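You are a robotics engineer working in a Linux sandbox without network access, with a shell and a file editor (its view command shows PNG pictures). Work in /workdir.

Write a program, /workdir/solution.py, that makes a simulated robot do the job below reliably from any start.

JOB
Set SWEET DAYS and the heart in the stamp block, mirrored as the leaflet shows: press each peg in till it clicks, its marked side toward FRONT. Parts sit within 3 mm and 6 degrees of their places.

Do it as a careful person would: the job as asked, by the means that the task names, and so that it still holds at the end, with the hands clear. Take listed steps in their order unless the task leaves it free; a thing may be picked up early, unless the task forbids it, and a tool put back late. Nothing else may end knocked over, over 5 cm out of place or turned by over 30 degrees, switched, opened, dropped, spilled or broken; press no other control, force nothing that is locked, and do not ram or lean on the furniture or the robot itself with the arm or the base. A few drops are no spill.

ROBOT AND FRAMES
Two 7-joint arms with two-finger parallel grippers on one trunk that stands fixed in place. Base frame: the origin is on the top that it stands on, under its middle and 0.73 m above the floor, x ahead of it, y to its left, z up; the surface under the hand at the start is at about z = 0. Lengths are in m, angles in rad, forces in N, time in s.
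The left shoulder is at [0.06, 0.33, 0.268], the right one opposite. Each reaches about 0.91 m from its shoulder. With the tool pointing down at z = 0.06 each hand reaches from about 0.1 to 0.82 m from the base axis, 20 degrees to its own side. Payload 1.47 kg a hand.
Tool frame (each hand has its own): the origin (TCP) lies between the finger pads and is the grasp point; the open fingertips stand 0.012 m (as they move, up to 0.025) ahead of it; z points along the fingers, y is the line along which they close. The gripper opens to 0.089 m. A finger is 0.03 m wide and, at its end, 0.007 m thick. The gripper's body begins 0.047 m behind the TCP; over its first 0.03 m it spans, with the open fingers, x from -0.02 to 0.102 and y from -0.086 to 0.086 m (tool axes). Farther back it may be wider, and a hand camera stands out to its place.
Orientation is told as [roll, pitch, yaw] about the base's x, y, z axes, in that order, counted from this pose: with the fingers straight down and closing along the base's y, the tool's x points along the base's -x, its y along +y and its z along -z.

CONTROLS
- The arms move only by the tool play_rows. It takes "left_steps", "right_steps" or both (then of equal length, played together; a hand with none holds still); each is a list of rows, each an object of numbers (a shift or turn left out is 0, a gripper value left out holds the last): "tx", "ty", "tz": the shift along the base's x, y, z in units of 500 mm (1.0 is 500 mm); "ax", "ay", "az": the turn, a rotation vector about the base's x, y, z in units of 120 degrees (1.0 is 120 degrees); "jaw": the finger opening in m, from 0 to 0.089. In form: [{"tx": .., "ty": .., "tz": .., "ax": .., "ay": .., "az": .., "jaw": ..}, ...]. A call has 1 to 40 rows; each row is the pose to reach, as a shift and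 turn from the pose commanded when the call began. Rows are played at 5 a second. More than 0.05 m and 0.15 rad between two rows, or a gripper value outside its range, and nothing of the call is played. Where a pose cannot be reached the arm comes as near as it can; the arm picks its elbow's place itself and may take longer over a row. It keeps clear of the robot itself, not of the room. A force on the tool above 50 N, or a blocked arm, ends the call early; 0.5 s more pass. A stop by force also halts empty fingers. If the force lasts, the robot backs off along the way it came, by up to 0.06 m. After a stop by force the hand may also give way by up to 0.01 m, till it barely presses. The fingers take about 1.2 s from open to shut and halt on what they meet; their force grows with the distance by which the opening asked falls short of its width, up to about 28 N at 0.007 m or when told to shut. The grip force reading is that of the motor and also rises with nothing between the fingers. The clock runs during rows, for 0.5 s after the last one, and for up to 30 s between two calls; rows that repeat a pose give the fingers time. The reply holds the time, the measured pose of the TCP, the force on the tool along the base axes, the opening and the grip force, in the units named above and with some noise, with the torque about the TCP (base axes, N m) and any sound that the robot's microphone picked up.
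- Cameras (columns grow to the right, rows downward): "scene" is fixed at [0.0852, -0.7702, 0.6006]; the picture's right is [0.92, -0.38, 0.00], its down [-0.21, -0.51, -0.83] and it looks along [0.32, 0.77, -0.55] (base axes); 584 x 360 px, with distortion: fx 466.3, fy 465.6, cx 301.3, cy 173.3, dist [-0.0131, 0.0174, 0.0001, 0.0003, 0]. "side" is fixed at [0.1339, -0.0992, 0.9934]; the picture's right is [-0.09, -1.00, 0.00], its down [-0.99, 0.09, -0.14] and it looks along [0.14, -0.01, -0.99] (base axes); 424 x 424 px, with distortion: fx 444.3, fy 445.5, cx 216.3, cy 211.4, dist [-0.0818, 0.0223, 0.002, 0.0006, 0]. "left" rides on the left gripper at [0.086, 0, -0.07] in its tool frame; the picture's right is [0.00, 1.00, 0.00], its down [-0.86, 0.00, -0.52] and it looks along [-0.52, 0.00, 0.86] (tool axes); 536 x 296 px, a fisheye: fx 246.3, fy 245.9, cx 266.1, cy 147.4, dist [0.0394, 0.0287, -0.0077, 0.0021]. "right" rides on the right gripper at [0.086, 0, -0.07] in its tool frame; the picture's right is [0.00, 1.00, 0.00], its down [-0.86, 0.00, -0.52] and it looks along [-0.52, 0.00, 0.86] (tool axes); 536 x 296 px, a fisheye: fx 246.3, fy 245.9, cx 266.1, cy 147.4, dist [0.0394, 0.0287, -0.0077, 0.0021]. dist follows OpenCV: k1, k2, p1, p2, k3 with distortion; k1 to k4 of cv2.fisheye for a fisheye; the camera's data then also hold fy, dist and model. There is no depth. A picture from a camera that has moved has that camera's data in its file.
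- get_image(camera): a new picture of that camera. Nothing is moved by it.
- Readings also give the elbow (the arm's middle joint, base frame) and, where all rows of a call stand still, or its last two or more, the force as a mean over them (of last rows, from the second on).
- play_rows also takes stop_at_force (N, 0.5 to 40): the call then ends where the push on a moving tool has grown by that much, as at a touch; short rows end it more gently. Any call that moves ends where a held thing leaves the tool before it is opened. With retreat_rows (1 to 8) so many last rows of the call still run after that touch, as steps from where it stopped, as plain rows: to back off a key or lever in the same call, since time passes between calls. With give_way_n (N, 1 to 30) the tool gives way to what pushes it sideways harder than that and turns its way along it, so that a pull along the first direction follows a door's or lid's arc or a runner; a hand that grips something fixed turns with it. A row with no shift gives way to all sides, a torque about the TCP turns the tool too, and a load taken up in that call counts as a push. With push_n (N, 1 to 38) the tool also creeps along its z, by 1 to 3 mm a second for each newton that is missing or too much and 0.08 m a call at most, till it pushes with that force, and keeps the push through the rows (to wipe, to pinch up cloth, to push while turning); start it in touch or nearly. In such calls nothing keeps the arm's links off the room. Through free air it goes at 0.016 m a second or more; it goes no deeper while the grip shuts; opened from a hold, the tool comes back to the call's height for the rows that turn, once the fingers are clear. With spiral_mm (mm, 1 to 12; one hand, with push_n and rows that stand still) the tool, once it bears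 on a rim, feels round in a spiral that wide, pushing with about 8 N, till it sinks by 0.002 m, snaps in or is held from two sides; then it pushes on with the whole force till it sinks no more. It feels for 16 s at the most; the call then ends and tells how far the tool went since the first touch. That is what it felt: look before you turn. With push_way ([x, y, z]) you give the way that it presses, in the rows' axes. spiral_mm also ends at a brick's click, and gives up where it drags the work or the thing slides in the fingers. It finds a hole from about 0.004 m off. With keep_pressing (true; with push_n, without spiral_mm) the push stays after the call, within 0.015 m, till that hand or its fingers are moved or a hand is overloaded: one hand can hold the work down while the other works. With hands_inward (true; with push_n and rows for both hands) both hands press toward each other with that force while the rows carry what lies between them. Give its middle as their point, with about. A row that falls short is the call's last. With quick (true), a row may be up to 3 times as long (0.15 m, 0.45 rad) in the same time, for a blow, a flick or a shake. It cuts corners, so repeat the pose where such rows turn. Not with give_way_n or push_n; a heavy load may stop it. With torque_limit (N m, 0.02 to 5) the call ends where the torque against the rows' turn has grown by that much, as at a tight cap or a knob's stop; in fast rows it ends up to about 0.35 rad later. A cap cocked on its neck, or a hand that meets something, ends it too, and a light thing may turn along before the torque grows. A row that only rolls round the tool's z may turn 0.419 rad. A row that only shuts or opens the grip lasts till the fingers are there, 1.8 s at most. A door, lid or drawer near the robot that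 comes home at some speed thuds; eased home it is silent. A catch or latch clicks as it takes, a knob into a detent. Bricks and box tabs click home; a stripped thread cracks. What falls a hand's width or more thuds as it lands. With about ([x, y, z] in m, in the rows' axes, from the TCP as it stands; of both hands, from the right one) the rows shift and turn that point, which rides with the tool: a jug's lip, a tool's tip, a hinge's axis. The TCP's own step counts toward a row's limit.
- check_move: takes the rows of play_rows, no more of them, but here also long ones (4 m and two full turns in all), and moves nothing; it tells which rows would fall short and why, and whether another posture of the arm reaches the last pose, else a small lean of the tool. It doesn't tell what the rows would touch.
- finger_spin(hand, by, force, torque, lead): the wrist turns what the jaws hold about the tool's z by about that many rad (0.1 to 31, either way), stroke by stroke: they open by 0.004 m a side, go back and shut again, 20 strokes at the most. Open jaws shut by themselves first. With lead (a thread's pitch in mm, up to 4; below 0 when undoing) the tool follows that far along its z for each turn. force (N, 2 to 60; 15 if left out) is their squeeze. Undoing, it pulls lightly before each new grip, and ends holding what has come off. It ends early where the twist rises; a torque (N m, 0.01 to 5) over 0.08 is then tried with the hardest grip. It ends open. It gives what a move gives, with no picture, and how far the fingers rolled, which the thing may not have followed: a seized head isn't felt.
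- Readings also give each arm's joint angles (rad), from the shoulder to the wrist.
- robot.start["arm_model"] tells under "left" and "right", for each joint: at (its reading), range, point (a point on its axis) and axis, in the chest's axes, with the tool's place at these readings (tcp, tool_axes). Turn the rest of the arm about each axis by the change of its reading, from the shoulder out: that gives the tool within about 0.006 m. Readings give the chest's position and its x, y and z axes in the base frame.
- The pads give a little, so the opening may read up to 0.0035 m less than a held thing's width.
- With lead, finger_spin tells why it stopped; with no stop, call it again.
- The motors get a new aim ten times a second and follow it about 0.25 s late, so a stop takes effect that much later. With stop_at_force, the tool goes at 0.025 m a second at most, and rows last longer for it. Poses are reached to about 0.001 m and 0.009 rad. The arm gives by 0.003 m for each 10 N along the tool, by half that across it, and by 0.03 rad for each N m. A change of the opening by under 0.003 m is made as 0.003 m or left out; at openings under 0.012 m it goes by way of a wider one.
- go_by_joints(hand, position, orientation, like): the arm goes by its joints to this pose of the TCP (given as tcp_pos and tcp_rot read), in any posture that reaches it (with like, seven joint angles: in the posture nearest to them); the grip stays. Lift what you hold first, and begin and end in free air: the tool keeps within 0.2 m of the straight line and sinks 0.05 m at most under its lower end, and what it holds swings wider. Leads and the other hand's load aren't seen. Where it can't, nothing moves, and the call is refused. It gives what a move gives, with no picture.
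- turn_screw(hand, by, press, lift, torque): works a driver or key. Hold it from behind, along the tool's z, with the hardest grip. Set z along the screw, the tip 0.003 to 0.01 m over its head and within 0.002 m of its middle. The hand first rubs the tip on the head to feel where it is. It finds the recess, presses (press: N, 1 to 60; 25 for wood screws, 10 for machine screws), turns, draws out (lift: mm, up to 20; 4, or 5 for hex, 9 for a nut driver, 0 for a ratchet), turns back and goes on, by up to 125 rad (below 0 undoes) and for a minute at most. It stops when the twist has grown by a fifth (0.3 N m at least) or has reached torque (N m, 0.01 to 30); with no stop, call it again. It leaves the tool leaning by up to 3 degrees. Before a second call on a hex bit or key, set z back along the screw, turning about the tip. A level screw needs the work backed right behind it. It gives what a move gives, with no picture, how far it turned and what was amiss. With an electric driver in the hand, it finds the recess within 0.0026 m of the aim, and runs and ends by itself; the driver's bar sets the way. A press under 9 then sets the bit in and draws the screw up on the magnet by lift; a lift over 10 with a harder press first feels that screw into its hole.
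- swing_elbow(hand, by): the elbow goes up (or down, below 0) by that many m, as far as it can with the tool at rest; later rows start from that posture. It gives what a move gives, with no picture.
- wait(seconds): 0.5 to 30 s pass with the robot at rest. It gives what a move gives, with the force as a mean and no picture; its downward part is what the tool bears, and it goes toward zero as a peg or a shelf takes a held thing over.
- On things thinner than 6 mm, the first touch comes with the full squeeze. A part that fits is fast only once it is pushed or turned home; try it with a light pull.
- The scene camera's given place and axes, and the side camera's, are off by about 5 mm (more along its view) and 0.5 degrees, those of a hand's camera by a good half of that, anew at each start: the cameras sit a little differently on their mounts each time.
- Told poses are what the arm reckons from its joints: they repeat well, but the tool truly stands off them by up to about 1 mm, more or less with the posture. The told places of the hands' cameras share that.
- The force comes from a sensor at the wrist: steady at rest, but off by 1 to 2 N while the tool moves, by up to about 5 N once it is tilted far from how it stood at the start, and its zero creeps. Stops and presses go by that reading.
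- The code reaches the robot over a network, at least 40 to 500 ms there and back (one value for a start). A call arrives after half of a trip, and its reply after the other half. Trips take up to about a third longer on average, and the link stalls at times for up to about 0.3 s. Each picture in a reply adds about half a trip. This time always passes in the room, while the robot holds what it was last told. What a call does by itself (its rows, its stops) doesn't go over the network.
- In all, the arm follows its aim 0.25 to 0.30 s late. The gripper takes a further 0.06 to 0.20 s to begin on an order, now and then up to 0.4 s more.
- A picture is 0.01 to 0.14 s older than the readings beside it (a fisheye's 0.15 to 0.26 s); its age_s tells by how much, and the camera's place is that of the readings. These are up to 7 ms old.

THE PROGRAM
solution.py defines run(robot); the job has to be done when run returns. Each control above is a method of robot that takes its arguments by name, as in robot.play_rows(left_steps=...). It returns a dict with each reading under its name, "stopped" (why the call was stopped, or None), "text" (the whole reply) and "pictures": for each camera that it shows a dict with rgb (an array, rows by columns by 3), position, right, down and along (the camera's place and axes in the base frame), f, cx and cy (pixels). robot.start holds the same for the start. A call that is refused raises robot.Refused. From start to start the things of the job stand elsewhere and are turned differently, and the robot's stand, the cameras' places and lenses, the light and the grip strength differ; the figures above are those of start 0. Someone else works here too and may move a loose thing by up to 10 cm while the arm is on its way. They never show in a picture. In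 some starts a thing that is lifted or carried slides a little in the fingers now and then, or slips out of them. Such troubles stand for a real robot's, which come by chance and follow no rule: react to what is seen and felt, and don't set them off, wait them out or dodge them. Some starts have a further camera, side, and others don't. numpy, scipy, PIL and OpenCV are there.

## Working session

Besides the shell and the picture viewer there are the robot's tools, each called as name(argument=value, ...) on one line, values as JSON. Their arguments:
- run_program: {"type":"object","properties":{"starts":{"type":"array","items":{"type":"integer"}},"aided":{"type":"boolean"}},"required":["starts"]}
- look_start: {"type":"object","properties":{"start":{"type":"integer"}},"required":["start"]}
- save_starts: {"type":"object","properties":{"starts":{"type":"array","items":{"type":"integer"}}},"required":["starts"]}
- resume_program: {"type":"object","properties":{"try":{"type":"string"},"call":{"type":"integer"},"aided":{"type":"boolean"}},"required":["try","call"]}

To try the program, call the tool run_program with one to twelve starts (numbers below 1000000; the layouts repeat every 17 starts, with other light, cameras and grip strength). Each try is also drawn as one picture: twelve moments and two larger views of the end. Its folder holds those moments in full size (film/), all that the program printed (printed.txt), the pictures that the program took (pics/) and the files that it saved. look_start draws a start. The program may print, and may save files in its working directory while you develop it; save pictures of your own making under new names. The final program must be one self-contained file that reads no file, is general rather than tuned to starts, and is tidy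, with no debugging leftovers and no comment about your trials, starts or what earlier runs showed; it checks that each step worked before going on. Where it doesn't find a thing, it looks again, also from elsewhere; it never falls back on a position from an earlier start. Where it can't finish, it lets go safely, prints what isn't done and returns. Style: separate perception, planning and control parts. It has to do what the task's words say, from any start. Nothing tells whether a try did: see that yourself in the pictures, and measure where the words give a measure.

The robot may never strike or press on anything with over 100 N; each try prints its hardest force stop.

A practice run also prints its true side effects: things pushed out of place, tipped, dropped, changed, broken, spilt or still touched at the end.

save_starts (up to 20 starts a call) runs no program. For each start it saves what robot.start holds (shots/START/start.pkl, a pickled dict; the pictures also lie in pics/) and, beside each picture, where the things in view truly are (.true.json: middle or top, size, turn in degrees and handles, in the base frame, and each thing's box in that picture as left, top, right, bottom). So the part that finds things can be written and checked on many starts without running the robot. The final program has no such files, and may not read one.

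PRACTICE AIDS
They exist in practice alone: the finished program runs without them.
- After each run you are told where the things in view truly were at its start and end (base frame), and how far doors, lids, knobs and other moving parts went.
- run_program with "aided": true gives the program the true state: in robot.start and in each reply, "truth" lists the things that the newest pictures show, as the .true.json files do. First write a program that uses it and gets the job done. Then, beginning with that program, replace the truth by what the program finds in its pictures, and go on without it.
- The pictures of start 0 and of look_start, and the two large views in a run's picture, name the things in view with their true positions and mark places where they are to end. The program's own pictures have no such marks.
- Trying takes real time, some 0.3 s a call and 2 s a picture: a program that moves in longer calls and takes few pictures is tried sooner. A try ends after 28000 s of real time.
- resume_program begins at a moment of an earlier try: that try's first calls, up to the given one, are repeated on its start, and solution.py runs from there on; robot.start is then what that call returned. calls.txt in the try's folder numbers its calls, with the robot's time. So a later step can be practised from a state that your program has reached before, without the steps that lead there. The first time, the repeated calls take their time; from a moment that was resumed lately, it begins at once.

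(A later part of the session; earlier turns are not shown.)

```bash
cd /workdir && ls && ls runs | tail -20
```

```text
bak
dev
pics
runs
shots
solution.py
src
start0
011_start34
011_start36
011_start37
011_start39
011_start41
011_start42
011_start43
011_start45
012_start51
012_start56
012_start58
012_start63
013_start51
013_start58
013_start63
013_start65
014_start51
014_start58
014_start63
014_start65
```

```bash
cd /workdir && cat src/p1_head.py src/p6_control.py
```

```text
"""Set the letter pegs of the SWEET DAYS stamp in their block.

The file has four parts: what is known about the kit and the hands, perception,
planning and control. Lengths are in m, angles in rad, poses in the base frame.
"""
from collections import deque
from contextlib import suppress
from dataclasses import dataclass, replace
from functools import lru_cache
from itertools import product

import cv2
import numpy as np
from scipy.optimize import least_squares
from scipy.spatial.transform import Rotation

MM = 1e-3
UP = np.array([0.0, 0.0, 1.0])

# --------------------------------------------------------------------------
# The kit and the hands
# --------------------------------------------------------------------------
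# Block frame: x away from FRONT, y to the left as seen from FRONT, z up from
# the top face. Peg frame: x away from the marked side, z toward the letter.
# Rectangles are (x from, x to, y from, y to).

MAT_Z = 18 * MM
BLOCK_Z = 47 * MM
SOCKET_DEPTH = 9 * MM
SOCKET_HALF = 9.7 * MM
PLATE = np.array([-49.7, 49.7, -63.7, 63.7]) * MM
FRONT_STRIP = np.array([-48, -36, -55, 55]) * MM
BLOCK_BASE = np.array([-55, 55, -69, 69]) * MM
FENCE = np.array([-63, 63, -77, 77]) * MM
FENCE_HEIGHT = 10 * MM
BOARD = np.array([-140, 180, -380, 380]) * MM
LEAFLET_FOOT = 195 * MM
LEAFLET_SLOPE = 1.37
PEG_HALF = np.array([9, 9, 13.5]) * MM

# The leaflet's steps: the far row, then the front row, each from right to left.
LETTERS = ["S", "W", "E", "E", "T", "D", "A", "Y", "S", "heart"]
SOCKETS = np.array([(x, 23 * k, 0) for x in (24, -24) for k in range(-2, 3)]) * MM

# Each peg's colour as hue in degrees and strength, and its letter in mm as strokes or as an outline.
HUES = {"S": -29, "W": 176, "E": 48, "T": -92, "D": -144, "A": 30, "Y": 109, "heart": -7}
STRENGTHS = {"S": 0.26, "W": 0.38, "E": 0.58, "T": 0.32, "D": 0.48, "A": 0.6, "Y": 0.26, "heart": 0.68}
STROKES = {
    "S": [[(3, 4.6), (0.4, 5.4), (-2.2, 4.7), (-2.9, 2.8), (-1.5, 0.8), (1.5, -1.1), (2.7, -3.1),
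           (1.8, -5.1), (-0.8, -5.6), (-3.2, -4.6)]],
    "W": [[(-6, 6.7), (-2.7, -6), (0, 5.5), (2.7, -6), (6, 6.7)]],
    "E": [[(3, 5.5), (-3, 5.5), (-3, -5.5), (3, -5.5)], [(-3, 0), (2.8, 0)]],
    "T": [[(-5, 5.5), (5, 5.5)], [(0, 5.5), (0, -6.7)]],
    "D": [[(-5.2, 5.4), (0.3, 5.4), (3.7, 3.6), (5, 0), (3.7, -3.6), (0.3, -5.4), (-5.2, -5.4), (-5.2, 5.4)]],
    "A": [[(-5.8, -6.7), (0, 6), (5.8, -6.7)], [(-4, -2.8), (4, -2.8)]],
    "Y": [[(-5.2, 6.7), (0, 0), (5.2, 6.7)], [(0, 0), (0, -6.7)]],
    "heart": [(0, -6.3), (5.7, -0.3), (6.9, 2.4), (5.8, 5.2), (3.3, 6.1), (1.2, 5.4), (0, 3.6),
              (-1.2, 5.4), (-3.3, 6.1), (-5.8, 5.2), (-6.9, 2.4), (-5.7, -0.3)],
}

FINGERTIP = 25 * MM
FINGER_HALF = 16 * MM


# --------------------------------------------------------------------------
# Geometry
# --------------------------------------------------------------------------

@dataclass
class Pose:
    """A place and the axes (as columns) of a frame."""
    p: np.ndarray
    axes: np.ndarray

    def to_world(self, points):
        return np.asarray(points) @ self.axes.T + self.p

    def to_local(self, points):
        return (np.asarray(points) - self.p) @ self.axes

    def __matmul__(self, other):
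        return Pose(self.to_world(other.p), self.axes @ other.axes)

    def inverse(self):
        return Pose(-self.p @ self.axes, self.axes.T)

    def shifted(self, by):
        return Pose(self.p + by, self.axes)

    def at_height(self, z):
        return Pose(np.array([self.p[0], self.p[1], z]), self.axes)


def turn(axes, angles):
    """The rotation matrix for turns about the named fixed axes, in order."""
    return Rotation.from_euler(axes, angles).as_matrix()


def bearing(vector):
    return np.arctan2(vector[1], vector[0])


def wrap(angle):
    return (angle + np.pi) % (2 * np.pi) - np.pi


def flat_pose(x, y, z, yaw):
    return Pose(np.array([x, y, z]), turn("z", yaw))


def box_corners(low, high):
    return np.array(list(product(*zip(low, high))), float)


def inside(rectangle, points, margin=0.0):
    x, y = points[..., 0], points[..., 1]
    return ((x > rectangle[0] - margin) & (x < rectangle[1] + margin)
            & (y > rectangle[2] - margin) & (y < rectangle[3] + margin))


def ground_height(block, points):
    """The height of the block, the mat, the table or the leaning leaflet under some points."""
    local = block.to_local(points)
    beyond = np.maximum(LEAFLET_SLOPE * (local[..., 0] - LEAFLET_FOOT), 0)
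    return np.select([inside(PLATE, local), inside(BOARD, local)], [BLOCK_Z, MAT_Z], beyond)


def socket_rectangle(index):
    return np.repeat(SOCKETS[index, :2], 2) + SOCKET_HALF * np.array([-1, 1, -1, 1])


# --------------------------------------------------------------------------
# Control: one hand
# --------------------------------------------------------------------------

APPROACH = 28 * MM
LOOK_OPENING = 45 * MM


class Mishap(Exception):
    """A step didn't work, and may be tried anew."""


class Dropped(Mishap):
    """The peg has left the fingers."""


class Stuck(Exception):
    """The job can't be finished."""


class Hand:
    """An arm with its gripper and its camera."""

    def __init__(self, robot, side):
        self.robot, self.side = robot, side
        self.sign = 1 if side == "left" else -1
        self.shoulder = np.add(robot.start["arm_model"][side]["point"][0], robot.start["chest position"])
        self.mount, self.white = np.zeros(6), np.ones(3)
        self.block = None
        self.is_parked = False
        self.free_opening = LOOK_OPENING
        self.note(robot.start)

    def note(self, reply):
        self.pose = Pose(np.array(reply[f"{self.side}_tcp_pos"]),
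                         turn("xyz", reply[f"{self.side}_tcp_rot"]) * [-1, 1, -1])
        self.opening = reply[f"{self.side}_width"]
        return reply

    def rows(self, poses, jaw=None):
        rows = []
        for pose in poses:
            shift = (pose.p - self.pose.p) / 0.5
            spin = Rotation.from_matrix(pose.axes @ self.pose.axes.T).as_rotvec() / np.radians(120)
            row = dict(zip(("tx", "ty", "tz", "ax", "ay", "az"), map(float, np.r_[shift, spin])))
            rows.append(row if jaw is None else {**row, "jaw": float(jaw)})
        return {f"{self.side}_steps": rows}

    def command(self, control, **arguments):
        self.is_parked = False
        try:
            return self.note(control(**arguments))
        except self.robot.Refused as refusal:
            raise Mishap(f"a move of the {self.side} hand was refused: {refusal}") from refusal

    def play(self, poses, jaw=None, **options):
        return self.command(self.robot.play_rows, **self.rows(poses, jaw), **options)

    def serves(self, place):
        """Whether the hand can work at a place without coming near the other, parked arm."""
        return self.sign * place[1] > -0.17

    def check_arrival(self, reply, goal):
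        angle = Rotation.from_matrix(goal.axes @ self.pose.axes.T).magnitude()
        if reply["stopped"] or np.linalg.norm(goal.p - self.pose.p) > 5 * MM or angle > 0.08:
            raise Mishap(f"the {self.side} hand didn't arrive: {reply['stopped'] or 'out of reach'}")

    def first_in_reach(self, plans):
        """The first of the plans that the arm can follow from where it is; None if there is none."""
        for plan in plans:
            waypoints = [self.pose, *route(self.pose, plan.grasp), *route(plan.grasp, plan.release)]
            rows = self.rows(interpolate(self.shoulder, waypoints, 0.15, 0.6))
            with suppress(self.robot.Refused):
                if self.robot.check_move(**rows)["text"].startswith("every row is in reach"):
                    return plan
        return None

    def move(self, waypoints, jaw=None):
        """Go through waypoints in free air."""
        poses = interpolate(self.shoulder, [self.pose, *waypoints], 0.03, 0.13)
        for first in range(0, len(poses), 22):
            part = poses[first:first + 22]
            self.check_arrival(self.play(part, jaw), part[-1])

    def travel(self, goal, jaw=None):
        self.move(route(self.pose, goal), jaw)

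    def rise(self, height=TRAVEL_Z):
        if self.pose.p[2] < height - 5 * MM:
            self.move([self.pose.at_height(height)])

    def feel_toward(self, goal, force):
        """Go slowly to a pose; tells whether something was touched on the way."""
        reply = self.play(interpolate(self.shoulder, [self.pose, goal], 4 * MM, 0.05), stop_at_force=force)
        if "force" in (reply["stopped"] or ""):
            return True
        self.check_arrival(reply, goal)
        return False

    def set_jaw(self, opening):
        self.play([self.pose], opening)

    def go_upright(self, place):
        """Go to a place high up, with the elbow raised and the wrist in the middle of its range."""
        self.rise(0.18)
        goal, swing = tool_pose(place, 0.0), float(-self.sign * bearing(place - self.shoulder))
        try:
            reply = self.command(self.robot.go_by_joints, hand=self.side, position=list(map(float, place)),
                                 orientation=[0.0, 0.0, np.pi], like=[swing, -0.3, 0.0, 2.3, 0.0, 1.1, swing])
            self.check_arrival(reply, goal)
        except Mishap:
            self.travel(goal)

    def park(self):
        if not self.is_parked:
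            self.go_upright(self.shoulder + [0.3, 0.07 * self.sign, 0.02])
            self.is_parked = True

    def look(self):
        self.note(self.robot.wait(seconds=0.5))
        picture = self.robot.get_image(camera=self.side)["pictures"][self.side]
        return View(picture, self.pose, self.opening, self.mount, self.white)

    def look_around(self, place, height):
        """Views of a place from those of three sides that the arm reaches."""
        views = []
        for pose in poses_around(self.shoulder, place, height):
            with suppress(Mishap):
                self.travel(pose, LOOK_OPENING)
                views.append(self.look())
        return views

    def holds(self, plan):
        return abs(self.opening + 1 * MM - plan.width) < 3 * MM

    def grip(self, plan):
        self.free_opening = opening_for(plan.peg, plan.grasp)
        self.travel(plan.grasp.shifted(APPROACH * UP), self.free_opening)
        if self.feel_toward(plan.grasp, 5) and self.pose.p[2] > plan.grasp.p[2] + 4 * MM:
            raise Mishap("the fingers met something on their way down")
        self.set_jaw(0)
        if not self.holds(plan):
            raise Mishap("the fingers didn't close on the peg")

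    def lower(self, release):
        """Bring the held peg to a pose and down till it rests."""
        self.travel(release.shifted(APPROACH * UP))
        self.feel_toward(release.shifted(-6 * MM * UP), 3)
        if self.pose.p[2] > release.p[2] + 10 * MM:
            raise Mishap("the peg met something on its way down")

    def let_go(self):
        self.set_jaw(self.free_opening)
        self.rise()

    def push(self, force):
        """Push the held peg down, feeling for the socket; gives whether it clicked and how far it sank."""
        reply = self.play([self.pose], push_n=force, spiral_mm=4)
        went = reply.get(f"the {self.side} tool went since the first touch", np.zeros(3))
        return any(sound in str(reply.get("heard")) for sound in ("snap", "click")), -went[2]

    def press_in(self):
        """Press the held peg into the socket under it; tells whether it clicked.

        A peg that is part way in would lift the block, so only one that stays on the rim is taken back."""
        clicked, sank = self.push(22)
        if not clicked and sank < 1.5 * MM:
            self.play([self.pose.shifted(10 * MM * UP)])
            raise Mishap("it didn't find its socket")
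        return clicked or self.push(35)[0]
```

```bash
cd /workdir && cat src/p7_job.py
```

```text
# --------------------------------------------------------------------------
# Control: the job
# --------------------------------------------------------------------------

# Where a hand goes to find the block, on its own side, in the base frame.
BLOCK_LOOKOUTS = np.array([(420, 120, 260), (300, 100, 260), (500, 50, 260), (400, 250, 260)]) * MM
# Where a hand goes to look over its side of the board, in the block's frame.
LOOKOUTS = np.array([(0, 190, 190), (100, 190, 170), (-40, 250, 150), (60, 90, 150), (60, 280, 150)]) * MM
# The places around which a lost peg is looked for, in the block's frame.
SEARCH_PLACES = np.array(list(product((-170, 0, 160), range(-380, 381, 190), [0]))) * MM
MOST_STEPS_A_PEG = 24


class Job:
    """Sets the pegs one by one, with one hand at work while the other is parked."""

    def __init__(self, robot):
        self.hands = [Hand(robot, side) for side in ("left", "right")]
        self.loose = []
        self.done = 0
        self.unclicked = []
        self.last_place = None
        self.may_be_on_block = False

    @property
    def letter(self):
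        return LETTERS[self.done]

    def hands_for(self, place):
        """The hands that can work at a place, the nearer one first."""
        return sorted((hand for hand in self.hands if hand.serves(place)),
                      key=lambda hand: stretch(hand.shoulder, place))

    def loose_besides(self, pose):
        return [peg for peg in self.loose if np.linalg.norm(peg.pose.p - pose.p) > 16 * MM]

    def use(self, hand):
        for other in self.hands:
            if other is not hand:
                other.park()
        return hand

    def refit(self, hand, views, block, mount_is_free):
        """Take over what the views say of the block and the camera, if they agree; tells whether they do."""
        for view, body in product(views, block_bodies(block, range(self.done))[2:]):
            view.hide(body)
        block, mount, agreement = fit_block(views, block, range(self.done, len(SOCKETS)), hand.mount, mount_is_free)
        if agreement > 0.55:
            hand.block, hand.mount = block, mount
        return agreement > 0.55

    def calibrate(self, hand):
        """Find the block, and from several views of it how the camera sits on the hand."""
        for lookout in BLOCK_LOOKOUTS:
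            with suppress(Mishap):
                self.use(hand).go_upright(lookout * [1, hand.sign, 1])
                overview = hand.look()
                block, match = find_block(overview)
                views = hand.look_around(block.p, 125 * MM) if match > 0.45 else []
                if len(views) > 1 and self.refit(hand, [overview, *views], block, True):
                    hand.white = white_of(views[1], hand.block)
                    return
        raise Mishap("the stamp block wasn't found")

    def observe(self, hand):
        """Take a picture and bring the list of loose pegs up to date; gives those that it shows."""
        seen, unseen = update_pegs(self.loose, hand.look(), hand.block, range(self.done))
        self.loose = seen + unseen
        return seen

    def survey(self, hand, lookout=LOOKOUTS[0]):
        self.use(hand).go_upright(hand.block.to_world(lookout * [1, hand.sign, 1]))
        self.observe(hand)

    def inspect(self, hand, guess):
        """Look closely at a peg till it is read for certain; None if that fails."""
        for pose in look_poses(hand.shoulder, guess):
            with suppress(Mishap):
                self.use(hand).travel(pose, LOOK_OPENING)
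                near = [peg for peg in self.observe(hand) if np.linalg.norm(peg.pose.p - guess.pose.p) < 20 * MM]
                if near and near[0].is_sure:
                    return near[0]
                if not near and guess not in self.loose:
                    break
        return None

    def likeliest(self, pegs):
        return max(pegs, key=lambda peg: peg.fit[self.letter] + 0.1 * peg.stands, default=None)

    def find_on_mat(self):
        """The next peg, read from close by; None if it isn't found on the mat."""
        for round_number, lookout in enumerate(LOOKOUTS, 1):
            guess = self.likeliest(self.loose)
            nearer = self.hands_for(guess.pose.p)[0] if guess else None
            for hand in sorted(self.hands, key=lambda hand: hand is not nearer):
                self.survey(hand, lookout)
                tried = []
                while guess := self.likeliest(
                        peg for peg in self.loose
                        if peg.fit[self.letter] > -0.3 * round_number and self.hands_for(peg.pose.p)[0] is hand
                        and all(np.linalg.norm(peg.pose.p - place) > 15 * MM for place in tried)):
                    tried.append(guess.pose.p)
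                    peg = self.inspect(hand, guess)
                    if peg and peg.letter == self.letter:
                        return peg
        return None

    def strays_around(self, place):
        hand = self.hands_for(place)[0]
        if hand.is_parked:
            self.survey(hand)
        others = [(LETTERS[k], hand.block @ seat(k)) for k in range(self.done)]
        others += [(peg.letter, peg.pose) for peg in self.loose if peg.fit[self.letter] < -0.5]
        lookalikes = [pose for letter, pose in others if abs(HUES[letter] - HUES[self.letter]) < 30]
        views = self.use(hand).look_around(place, SEARCH_Z)
        return find_strays(views, place, self.letter, lookalikes, hand.block) if len(views) > 1 else []

    def find_stray(self, places, area=None):
        """The next peg, told by its colour alone, around some places and within an area; or None."""
        block, strays = self.hands[0].block, []
        for place in places:
            strays += [(score, pose) for score, pose in self.strays_around(place)
                       if area is None or inside(area, block.to_local(pose.p))]
            if any(score > 0.33 for score, _ in strays):
                break
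        for _, rough in sorted(strays, key=lambda stray: -stray[0]):
            for _, pose in self.strays_around(rough.p):
                if np.linalg.norm(pose.p - rough.p) < 20 * MM:
                    return Peg(pose, {kind: -float(kind != self.letter) for kind in KINDS}, False)
        return None

    def find_peg(self):
        """The next peg. One that has fallen on the block comes first, since it is in the way."""
        block = self.hands[0].block
        if self.may_be_on_block and (peg := self.find_stray([block.p], FENCE)):
            return peg
        self.may_be_on_block = False
        start = block.p if self.last_place is None else self.last_place
        places = sorted(block.to_world(SEARCH_PLACES), key=lambda place: np.linalg.norm(place - start))
        for _ in range(2):
            if peg := self.find_on_mat() or self.find_stray(places):
                return peg
            self.recover(afresh=True)
        raise Stuck(f"peg {self.letter} wasn't found")

    def choose_plan(self, peg, skip):
        """A hand and its plan for the peg; the first few ways are tried last if skip says so."""
        ways = deque(product(self.hands_for(peg.pose.p), (Planner.onward, Planner.shifting)))
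        ways.rotate(-skip)
        for hand, way in ways:
            if hand.is_parked:
                self.survey(hand)
                again = peg.is_sure and self.inspect(hand, peg)
                peg = again if again and again.letter == peg.letter else peg
            planner = Planner(hand.shoulder, hand.block, self.done, self.loose_besides(peg.pose))
            if plan := hand.first_in_reach(way(planner, peg)):
                return hand, plan
        raise Mishap("no way was found to grip it")

    def carry_out(self, hand, plan):
        """Grip a peg and deliver it; if that fails, it is put back."""
        self.last_place = plan.peg.pose.p
        hand.grip(plan)
        self.loose = self.loose_besides(plan.peg.pose)
        try:
            if plan.into_socket:
                self.set_peg(hand, plan)
            else:
                self.put_on_mat(hand, plan)
        except Mishap as mishap:
            if hand.holds(plan):
                hand.lower(plan.grasp)
                raise
            self.last_place, self.may_be_on_block = hand.pose.p, True
            raise Dropped(mishap) from mishap
        self.may_be_on_block = False
        hand.let_go()

    def put_on_mat(self, hand, plan):
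        hand.lower(plan.release)
        if not hand.holds(plan):
            raise Mishap("it has left the fingers")
        self.loose.append(replace(plan.peg, pose=plan.release @ plan.grip))

    def set_peg(self, hand, plan):
        """Press the held peg into the next socket till it clicks."""
        hand.travel(plan.release.shifted(32 * MM * UP))
        view = hand.look()
        if not hand.holds(plan) or is_turned_wrongly(view, hand.pose @ plan.grip, self.letter):
            raise Mishap("it isn't held as planned")
        view.hide((hand.pose @ plan.grip).to_world(1.3 * PEG_CORNERS))
        self.refit(hand, [view], hand.block, False)

        home = hand.block @ seat(self.done) @ plan.grip.inverse()
        hand.feel_toward(home.shifted((SOCKET_DEPTH + 3 * MM) * UP), 4)
        if hand.pose.p[2] > home.p[2] + SOCKET_DEPTH + 10 * MM:
            raise Mishap("something is in the way of its socket")
        if not hand.press_in():
            self.unclicked.append(self.letter)
        self.done += 1

    def set_next_peg(self):
        """Bring the next peg to its socket step by step. Setbacks lead to other ways and to a new calibration."""
        socket, setbacks, skip = self.done, 0, 0
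        for _ in range(MOST_STEPS_A_PEG):
            try:
                self.carry_out(*self.choose_plan(self.find_peg(), skip))
                skip = 0
            except Mishap as mishap:
                print(f"Peg {LETTERS[socket]}: {mishap}")
                skip = 0 if isinstance(mishap, Dropped) else setbacks
                setbacks += 1
                self.recover(afresh=setbacks % 4 == 0)
            if self.done > socket:
                return
        raise Stuck(f"peg {self.letter} could not be set")

    def recover(self, afresh):
        """Open the hand and lift it clear; if asked, forget what was assumed and measure the block anew."""
        for hand in self.hands:
            if not hand.is_parked:
                with suppress(Mishap):
                    hand.let_go()
        if afresh:
            self.may_be_on_block = False
            for hand in self.hands:
                with suppress(Mishap):
                    self.calibrate(hand)

    def work(self):
        for hand in self.hands:
            hand.park()
        for hand in self.hands:
            self.calibrate(hand)
            self.survey(hand)
        while self.done < len(LETTERS):
            self.set_next_peg()


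def run(robot):
    job = Job(robot)
    try:
        job.work()
    except (Mishap, Stuck) as trouble:
        print(f"Not done: {trouble}. Still to set: {' '.join(LETTERS[job.done:])}")
    if job.unclicked:
        print(f"Pressed in, but no click was heard: {' '.join(job.unclicked)}")
    for hand in job.hands:
        with suppress(Mishap):
            hand.park()
```

```bash
cd /workdir && cat src/p5_plan.py
```

```text
# --------------------------------------------------------------------------
# Planning
# --------------------------------------------------------------------------
# A tool pose is told by its heading, the way from the fingers to the camera,
# and its tilt, which raises the camera. The fingers always close level.

LOOK_Z = 100 * MM
TRAVEL_Z = 116 * MM
SEARCH_Z = 145 * MM
GRIP_DEPTH = 13 * MM
MOST_TWIST = 2.65
LEAST_STRETCH = 225 * MM
GRIPPER_BODY = np.array([[(-22, -72, -75), (22, 72, -14)], [(-37, -55, -150), (37, 55, -75)],
                         [(20, -30, -110), (97, 30, -62)], [(20, -30, -110), (110, 30, -80)],
                         [(-56, -17, -118), (-33, 17, -81)], [(-50, -50, -260), (50, 50, -150)]]) * MM


def tool_pose(p, heading, tilt=0.0):
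    return Pose(np.asarray(p, float), turn("yz", [-tilt, heading]) * [1, -1, -1])


def heading_of(tool):
    return bearing(tool.axes[:, 1]) + np.pi / 2


def tilt_of(tool):
    return np.arctan2(tool.axes[2, 0], -tool.axes[2, 2])


def twist(shoulder, tool):
    """How far the wrist is rolled from the middle of its range."""
    return wrap(heading_of(tool) - bearing(tool.p - shoulder))


def stretch(shoulder, point):
    return np.linalg.norm((point - shoulder)[:2])


def cramp(shoulder, tool):
    """By how much the wrist is too near the shoulder for the elbow to fold with ease."""
    return max(LEAST_STRETCH - stretch(shoulder, tool.to_world([0, 0, -0.25])), 0)


def uncramped(shoulder, place):
    """The nearest place over which the upright hand isn't cramped."""
    return place + (place - shoulder) * [1, 1, 0] * max(LEAST_STRETCH / stretch(shoulder, place) - 1, 0)


def interpolate(shoulder, waypoints, step, angle_step):
    """Evenly spaced poses after the first waypoint; the wrist never rolls through its stop."""
    values = [np.r_[pose.p, bearing(pose.p - shoulder) + twist(shoulder, pose), tilt_of(pose)] for pose in waypoints]
    poses = []
    for start, end in zip(values, values[1:]):
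        count = max(np.linalg.norm((end - start)[:3]) / step, np.linalg.norm((end - start)[3:]) / angle_step)
        count = max(int(np.ceil(count - 0.1)), end is values[-1])
        poses += [tool_pose(v[:3], *v[3:]) for v in np.linspace(start, end, count + 1)[1:]]
    return poses


def route(start, goal):
    """Waypoints that go up, across with the fingers pointing down, and down again."""
    high = [pose.at_height(max(pose.p[2], TRAVEL_Z)) for pose in (start, goal)]
    upright = [tool_pose(pose.p, heading_of(pose)) for pose in high]
    return [high[0], *upright, high[1], goal]


class Surroundings:
    """What the hand has to keep clear of."""

    def __init__(self, block, filled, loose_pegs):
        self.block = block
        bodies = block_bodies(block, filled) + [peg.pose.to_world(PEG_CORNERS) for peg in loose_pegs]
        self.points = np.vstack([self.lattice(corners) for corners in bodies])

    @staticmethod
    def lattice(corners):
        sides = corners[[4, 2, 1]] - corners[0]
        shares = [np.linspace(0, 1, int(np.linalg.norm(side) / (10 * MM)) + 2) for side in sides]
        return corners[0] + np.stack(np.meshgrid(*shares), axis=-1).reshape(-1, 3) @ sides

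    def clearance(self, tool, opening):
        """The least room between the hand and anything else; the fingertips may come near the ground.

        Other things lie beside the board, so a hand that works on it has to stay high beyond its edges."""
        finger = np.array([(-FINGER_HALF, opening / 2, -14 * MM), (FINGER_HALF, opening / 2 + 11 * MM, FINGERTIP)])
        boxes = np.array([finger, finger * [1, -1, 1], *GRIPPER_BODY])
        outside = (np.abs(tool.to_local(self.points)[:, None] - boxes.mean(axis=1))
                   - np.abs(boxes[:, 1] - boxes[:, 0]) / 2)
        to_things = (np.linalg.norm(np.maximum(outside, 0), axis=2) + np.minimum(outside.max(axis=2), 0)).min()

        corners = tool.to_world([box_corners(*box) for box in boxes])
        heights = corners[..., 2] - ground_height(self.block, corners)
        fingers, body = heights[:2], heights[2:]
        if inside(BOARD, self.block.to_local(tool.p)):
            body = body - np.clip(-2 * self.to_edge(corners[2:]), 0, 0.12)
        return min(to_things, body.min(), *fingers[fingers < 0])

    def to_edge(self, points):
        """How far inside the board's edges some points are."""
        local = self.block.to_local(points)[..., :2]
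        return np.minimum(local - BOARD[::2], BOARD[1::2] - local).min(axis=-1)

    def free_spots(self):
        """Places on the mat where a peg can stand and be gripped from any side."""
        spots = self.block.to_world(plane_grid(BOARD + np.array([1, -1, 1, -1]) * 55 * MM, 21 * MM)).reshape(-1, 3)
        return [spot for spot in spots if np.linalg.norm((self.points - spot)[:, :2], axis=1).min() > 45 * MM]


@dataclass
class Plan:
    """Where to grip a peg, and where the tool is when it lets go."""
    peg: Peg
    grasp: Pose
    release: Pose
    into_socket: bool = False

    @property
    def grip(self):
        """The peg's pose in the tool's frame."""
        return self.grasp.inverse() @ self.peg.pose

    @property
    def width(self):
        return 2 * PEG_HALF[np.abs(self.grip.axes[1]).argmax()]


def extent(pose, direction):
    """How far a peg reaches from its middle in a direction."""
    return np.abs(direction @ pose.axes) @ PEG_HALF


def level_directions(pose):
    return [axis for axis in FACE_NORMALS @ pose.axes.T if abs(axis[2]) < 0.6]


def opening_for(peg, grasp):
    return 2 * extent(peg.pose, grasp.axes[:, 1]) + 13 * MM


def look_poses(shoulder, peg):
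    """Views over the peg's four corners, each showing its top and two sides; the easiest first."""
    place = uncramped(shoulder, peg.pose.p)
    poses = [tool_pose(place, bearing(side) + np.pi / 4).at_height(LOOK_Z) for side in level_directions(peg.pose)]
    return sorted((pose for pose in poses if abs(twist(shoulder, pose)) < MOST_TWIST),
                  key=lambda pose: abs(twist(shoulder, pose)))


def poses_around(shoulder, place, height):
    """Views of a place from three sides."""
    place = uncramped(shoulder, place)
    return [tool_pose(place, bearing(place - shoulder) + roll).at_height(height) for roll in (-1.6, 0.0, 1.6)]


def grasp_from_above(peg, heading, offset, tilt=0.0):
    """The fingertips reach GRIP_DEPTH under the peg's top, offset from its middle along the heading."""
    tool = tool_pose(np.zeros(3), heading, tilt)
    height = min(extent(peg.pose, UP), PEG_HALF[2]) - GRIP_DEPTH + FINGER_HALF * abs(np.sin(tilt))
    return tool.shifted(peg.pose.p + turn("z", heading) @ [offset, 0, height] - FINGERTIP * tool.axes[:, 2])


def grasp_for_tipping(peg, direction, tilt):
    """A leaning grasp that leaves the peg's far face free to be set on the mat."""
    tool = tool_pose(np.zeros(3), bearing(direction), tilt)
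    corner = peg.pose.p - direction * (extent(peg.pose, direction) - 4.5 * MM)
    corner[2] = MAT_Z + 3 * MM + 2 * FINGER_HALF * abs(np.sin(tilt))
    return tool.shifted(corner - tool.to_world([-FINGER_HALF, 0, FINGERTIP]))


def put_down(grip, spot, heading, tilt):
    """The tool pose at which the held peg touches the mat at a spot."""
    tool = tool_pose(np.zeros(3), heading, tilt)
    peg = tool @ grip
    return tool.shifted(np.r_[spot[:2], MAT_Z + extent(peg, UP)] - peg.p)


class Planner:
    """Plans for one arm to bring a peg toward the socket that is next."""

    def __init__(self, shoulder, block, socket, other_pegs):
        self.shoulder, self.block, self.socket = shoulder, block, socket
        self.room = Surroundings(block, range(socket), other_pegs)

    def twist(self, tool):
        return twist(self.shoulder, tool)

    def can_grip(self, peg, grasp, margin):
        return abs(self.twist(grasp)) < MOST_TWIST and self.room.clearance(grasp, opening_for(peg, grasp)) > margin

    def onward(self, peg):
        """Ways to the next step, for a peg that has been read."""
        if not peg.is_sure:
            return []
        return self.setting(peg) if peg.stands else self.tipping(peg)

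    def setting(self, peg):
        """Ways to take a standing peg straight to its socket.

        The fingers close on the marked side and its opposite, since the gaps within a row are too
        narrow for them, and are offset to miss the peg that was set before."""
        plans = []
        for sign in (1, -1):
            grasp = grasp_from_above(peg, bearing(sign * peg.pose.axes[:, 1]), sign * 5 * MM)
            release = self.block @ seat(self.socket) @ peg.pose.inverse() @ grasp
            if self.can_grip(peg, grasp, 1 * MM) and abs(self.twist(release)) < MOST_TWIST:
                plans.append(Plan(peg, grasp, release, into_socket=True))
        return sorted(plans, key=lambda plan: max(abs(self.twist(plan.grasp)), abs(self.twist(plan.release))))

    def tipping(self, peg):
        """Ways to turn a peg by a quarter: from its side to its foot, or from its head to its side."""
        for direction in [peg.pose.axes[:, 2]] if peg.lies else level_directions(peg.pose):
            grasp = grasp_for_tipping(peg, direction, np.radians(-30))
            if self.can_grip(peg, grasp, 3 * MM) and not cramp(self.shoulder, grasp):
                places = self.releases(grasp.inverse() @ peg.pose, grasp, np.radians(60),
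                                       np.radians([-100, -80, -60, 60, 80, 100]), 0.34)
                yield from (Plan(peg, grasp, release) for release in places[:12:4])

    def shifting(self, peg):
        """Ways to move a peg, as it is, from an awkward place to one from which it can go on."""
        options = []
        for normal, offset, tilt, lift in product(level_directions(peg.pose), (0, -9 * MM, 9 * MM),
                                                  (0, -0.4, 0.4), (0, 4 * MM)):
            grasp = grasp_from_above(peg, bearing(normal) + np.pi / 2, offset, tilt).shifted(lift * UP)
            if abs(self.twist(grasp)) < MOST_TWIST:
                clearance = min(self.room.clearance(grasp, opening_for(peg, grasp)), 4 * MM)
                strain = (0.1 * (abs(offset) + cramp(self.shoulder, grasp)) + 0.4 * lift
                          + (8 * abs(normal[2]) + 2 * abs(tilt) + 0.2 * abs(self.twist(grasp))) * MM)
                options.append((strain - clearance, grasp))
        for _, grasp in sorted(options, key=lambda option: option[0])[:6]:
            grip = grasp.inverse() @ peg.pose
            for release in self.releases(grip, grasp, tilt_of(grasp), np.radians(np.arange(-120, 121, 40)), 0.29):
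                moved = replace(peg, pose=release @ grip)
                if np.linalg.norm(moved.pose.p - peg.pose.p) > 30 * MM and (not peg.is_sure or self.is_handy(moved)):
                    yield Plan(peg, grasp, release)
                    break

    def is_handy(self, peg):
        """Whether a peg could be gripped for its next step with room to spare."""
        if peg.stands:
            return any(self.can_grip(peg, plan.grasp, 8 * MM) for plan in self.setting(peg))
        grasp = grasp_for_tipping(peg, peg.pose.axes[:, 2] if peg.lies else peg.pose.axes[:, 0], np.radians(-30))
        return abs(self.twist(grasp)) < 1.8 and self.can_grip(peg, grasp, 8 * MM) and not cramp(self.shoulder, grasp)

    def releases(self, grip, start, tilt, twists, least_stretch):
        """Tool poses that put the held peg down on a free spot, the near and roomy ones first."""
        options = []
        for spot, roll in product(self.room.free_spots(), twists):
            if least_stretch < stretch(self.shoulder, spot) < 0.52:
                release = put_down(grip, spot, bearing(spot - self.shoulder) + roll, tilt)
                clearance = self.room.clearance(release, 35 * MM)
                if clearance > 6 * MM and abs(release.to_world([0, 0, -0.25])[1]) < abs(self.shoulder[1]) + 0.1:
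                    effort = np.linalg.norm(release.p - start.p) + 0.04 * abs(roll - self.twist(start))
                    room = 10 * min(clearance, 18 * MM) + 2 * min(self.room.to_edge(spot), 0.12)
                    options.append((effort - room, release))
        return [release for _, release in sorted(options, key=lambda option: option[0])]
```

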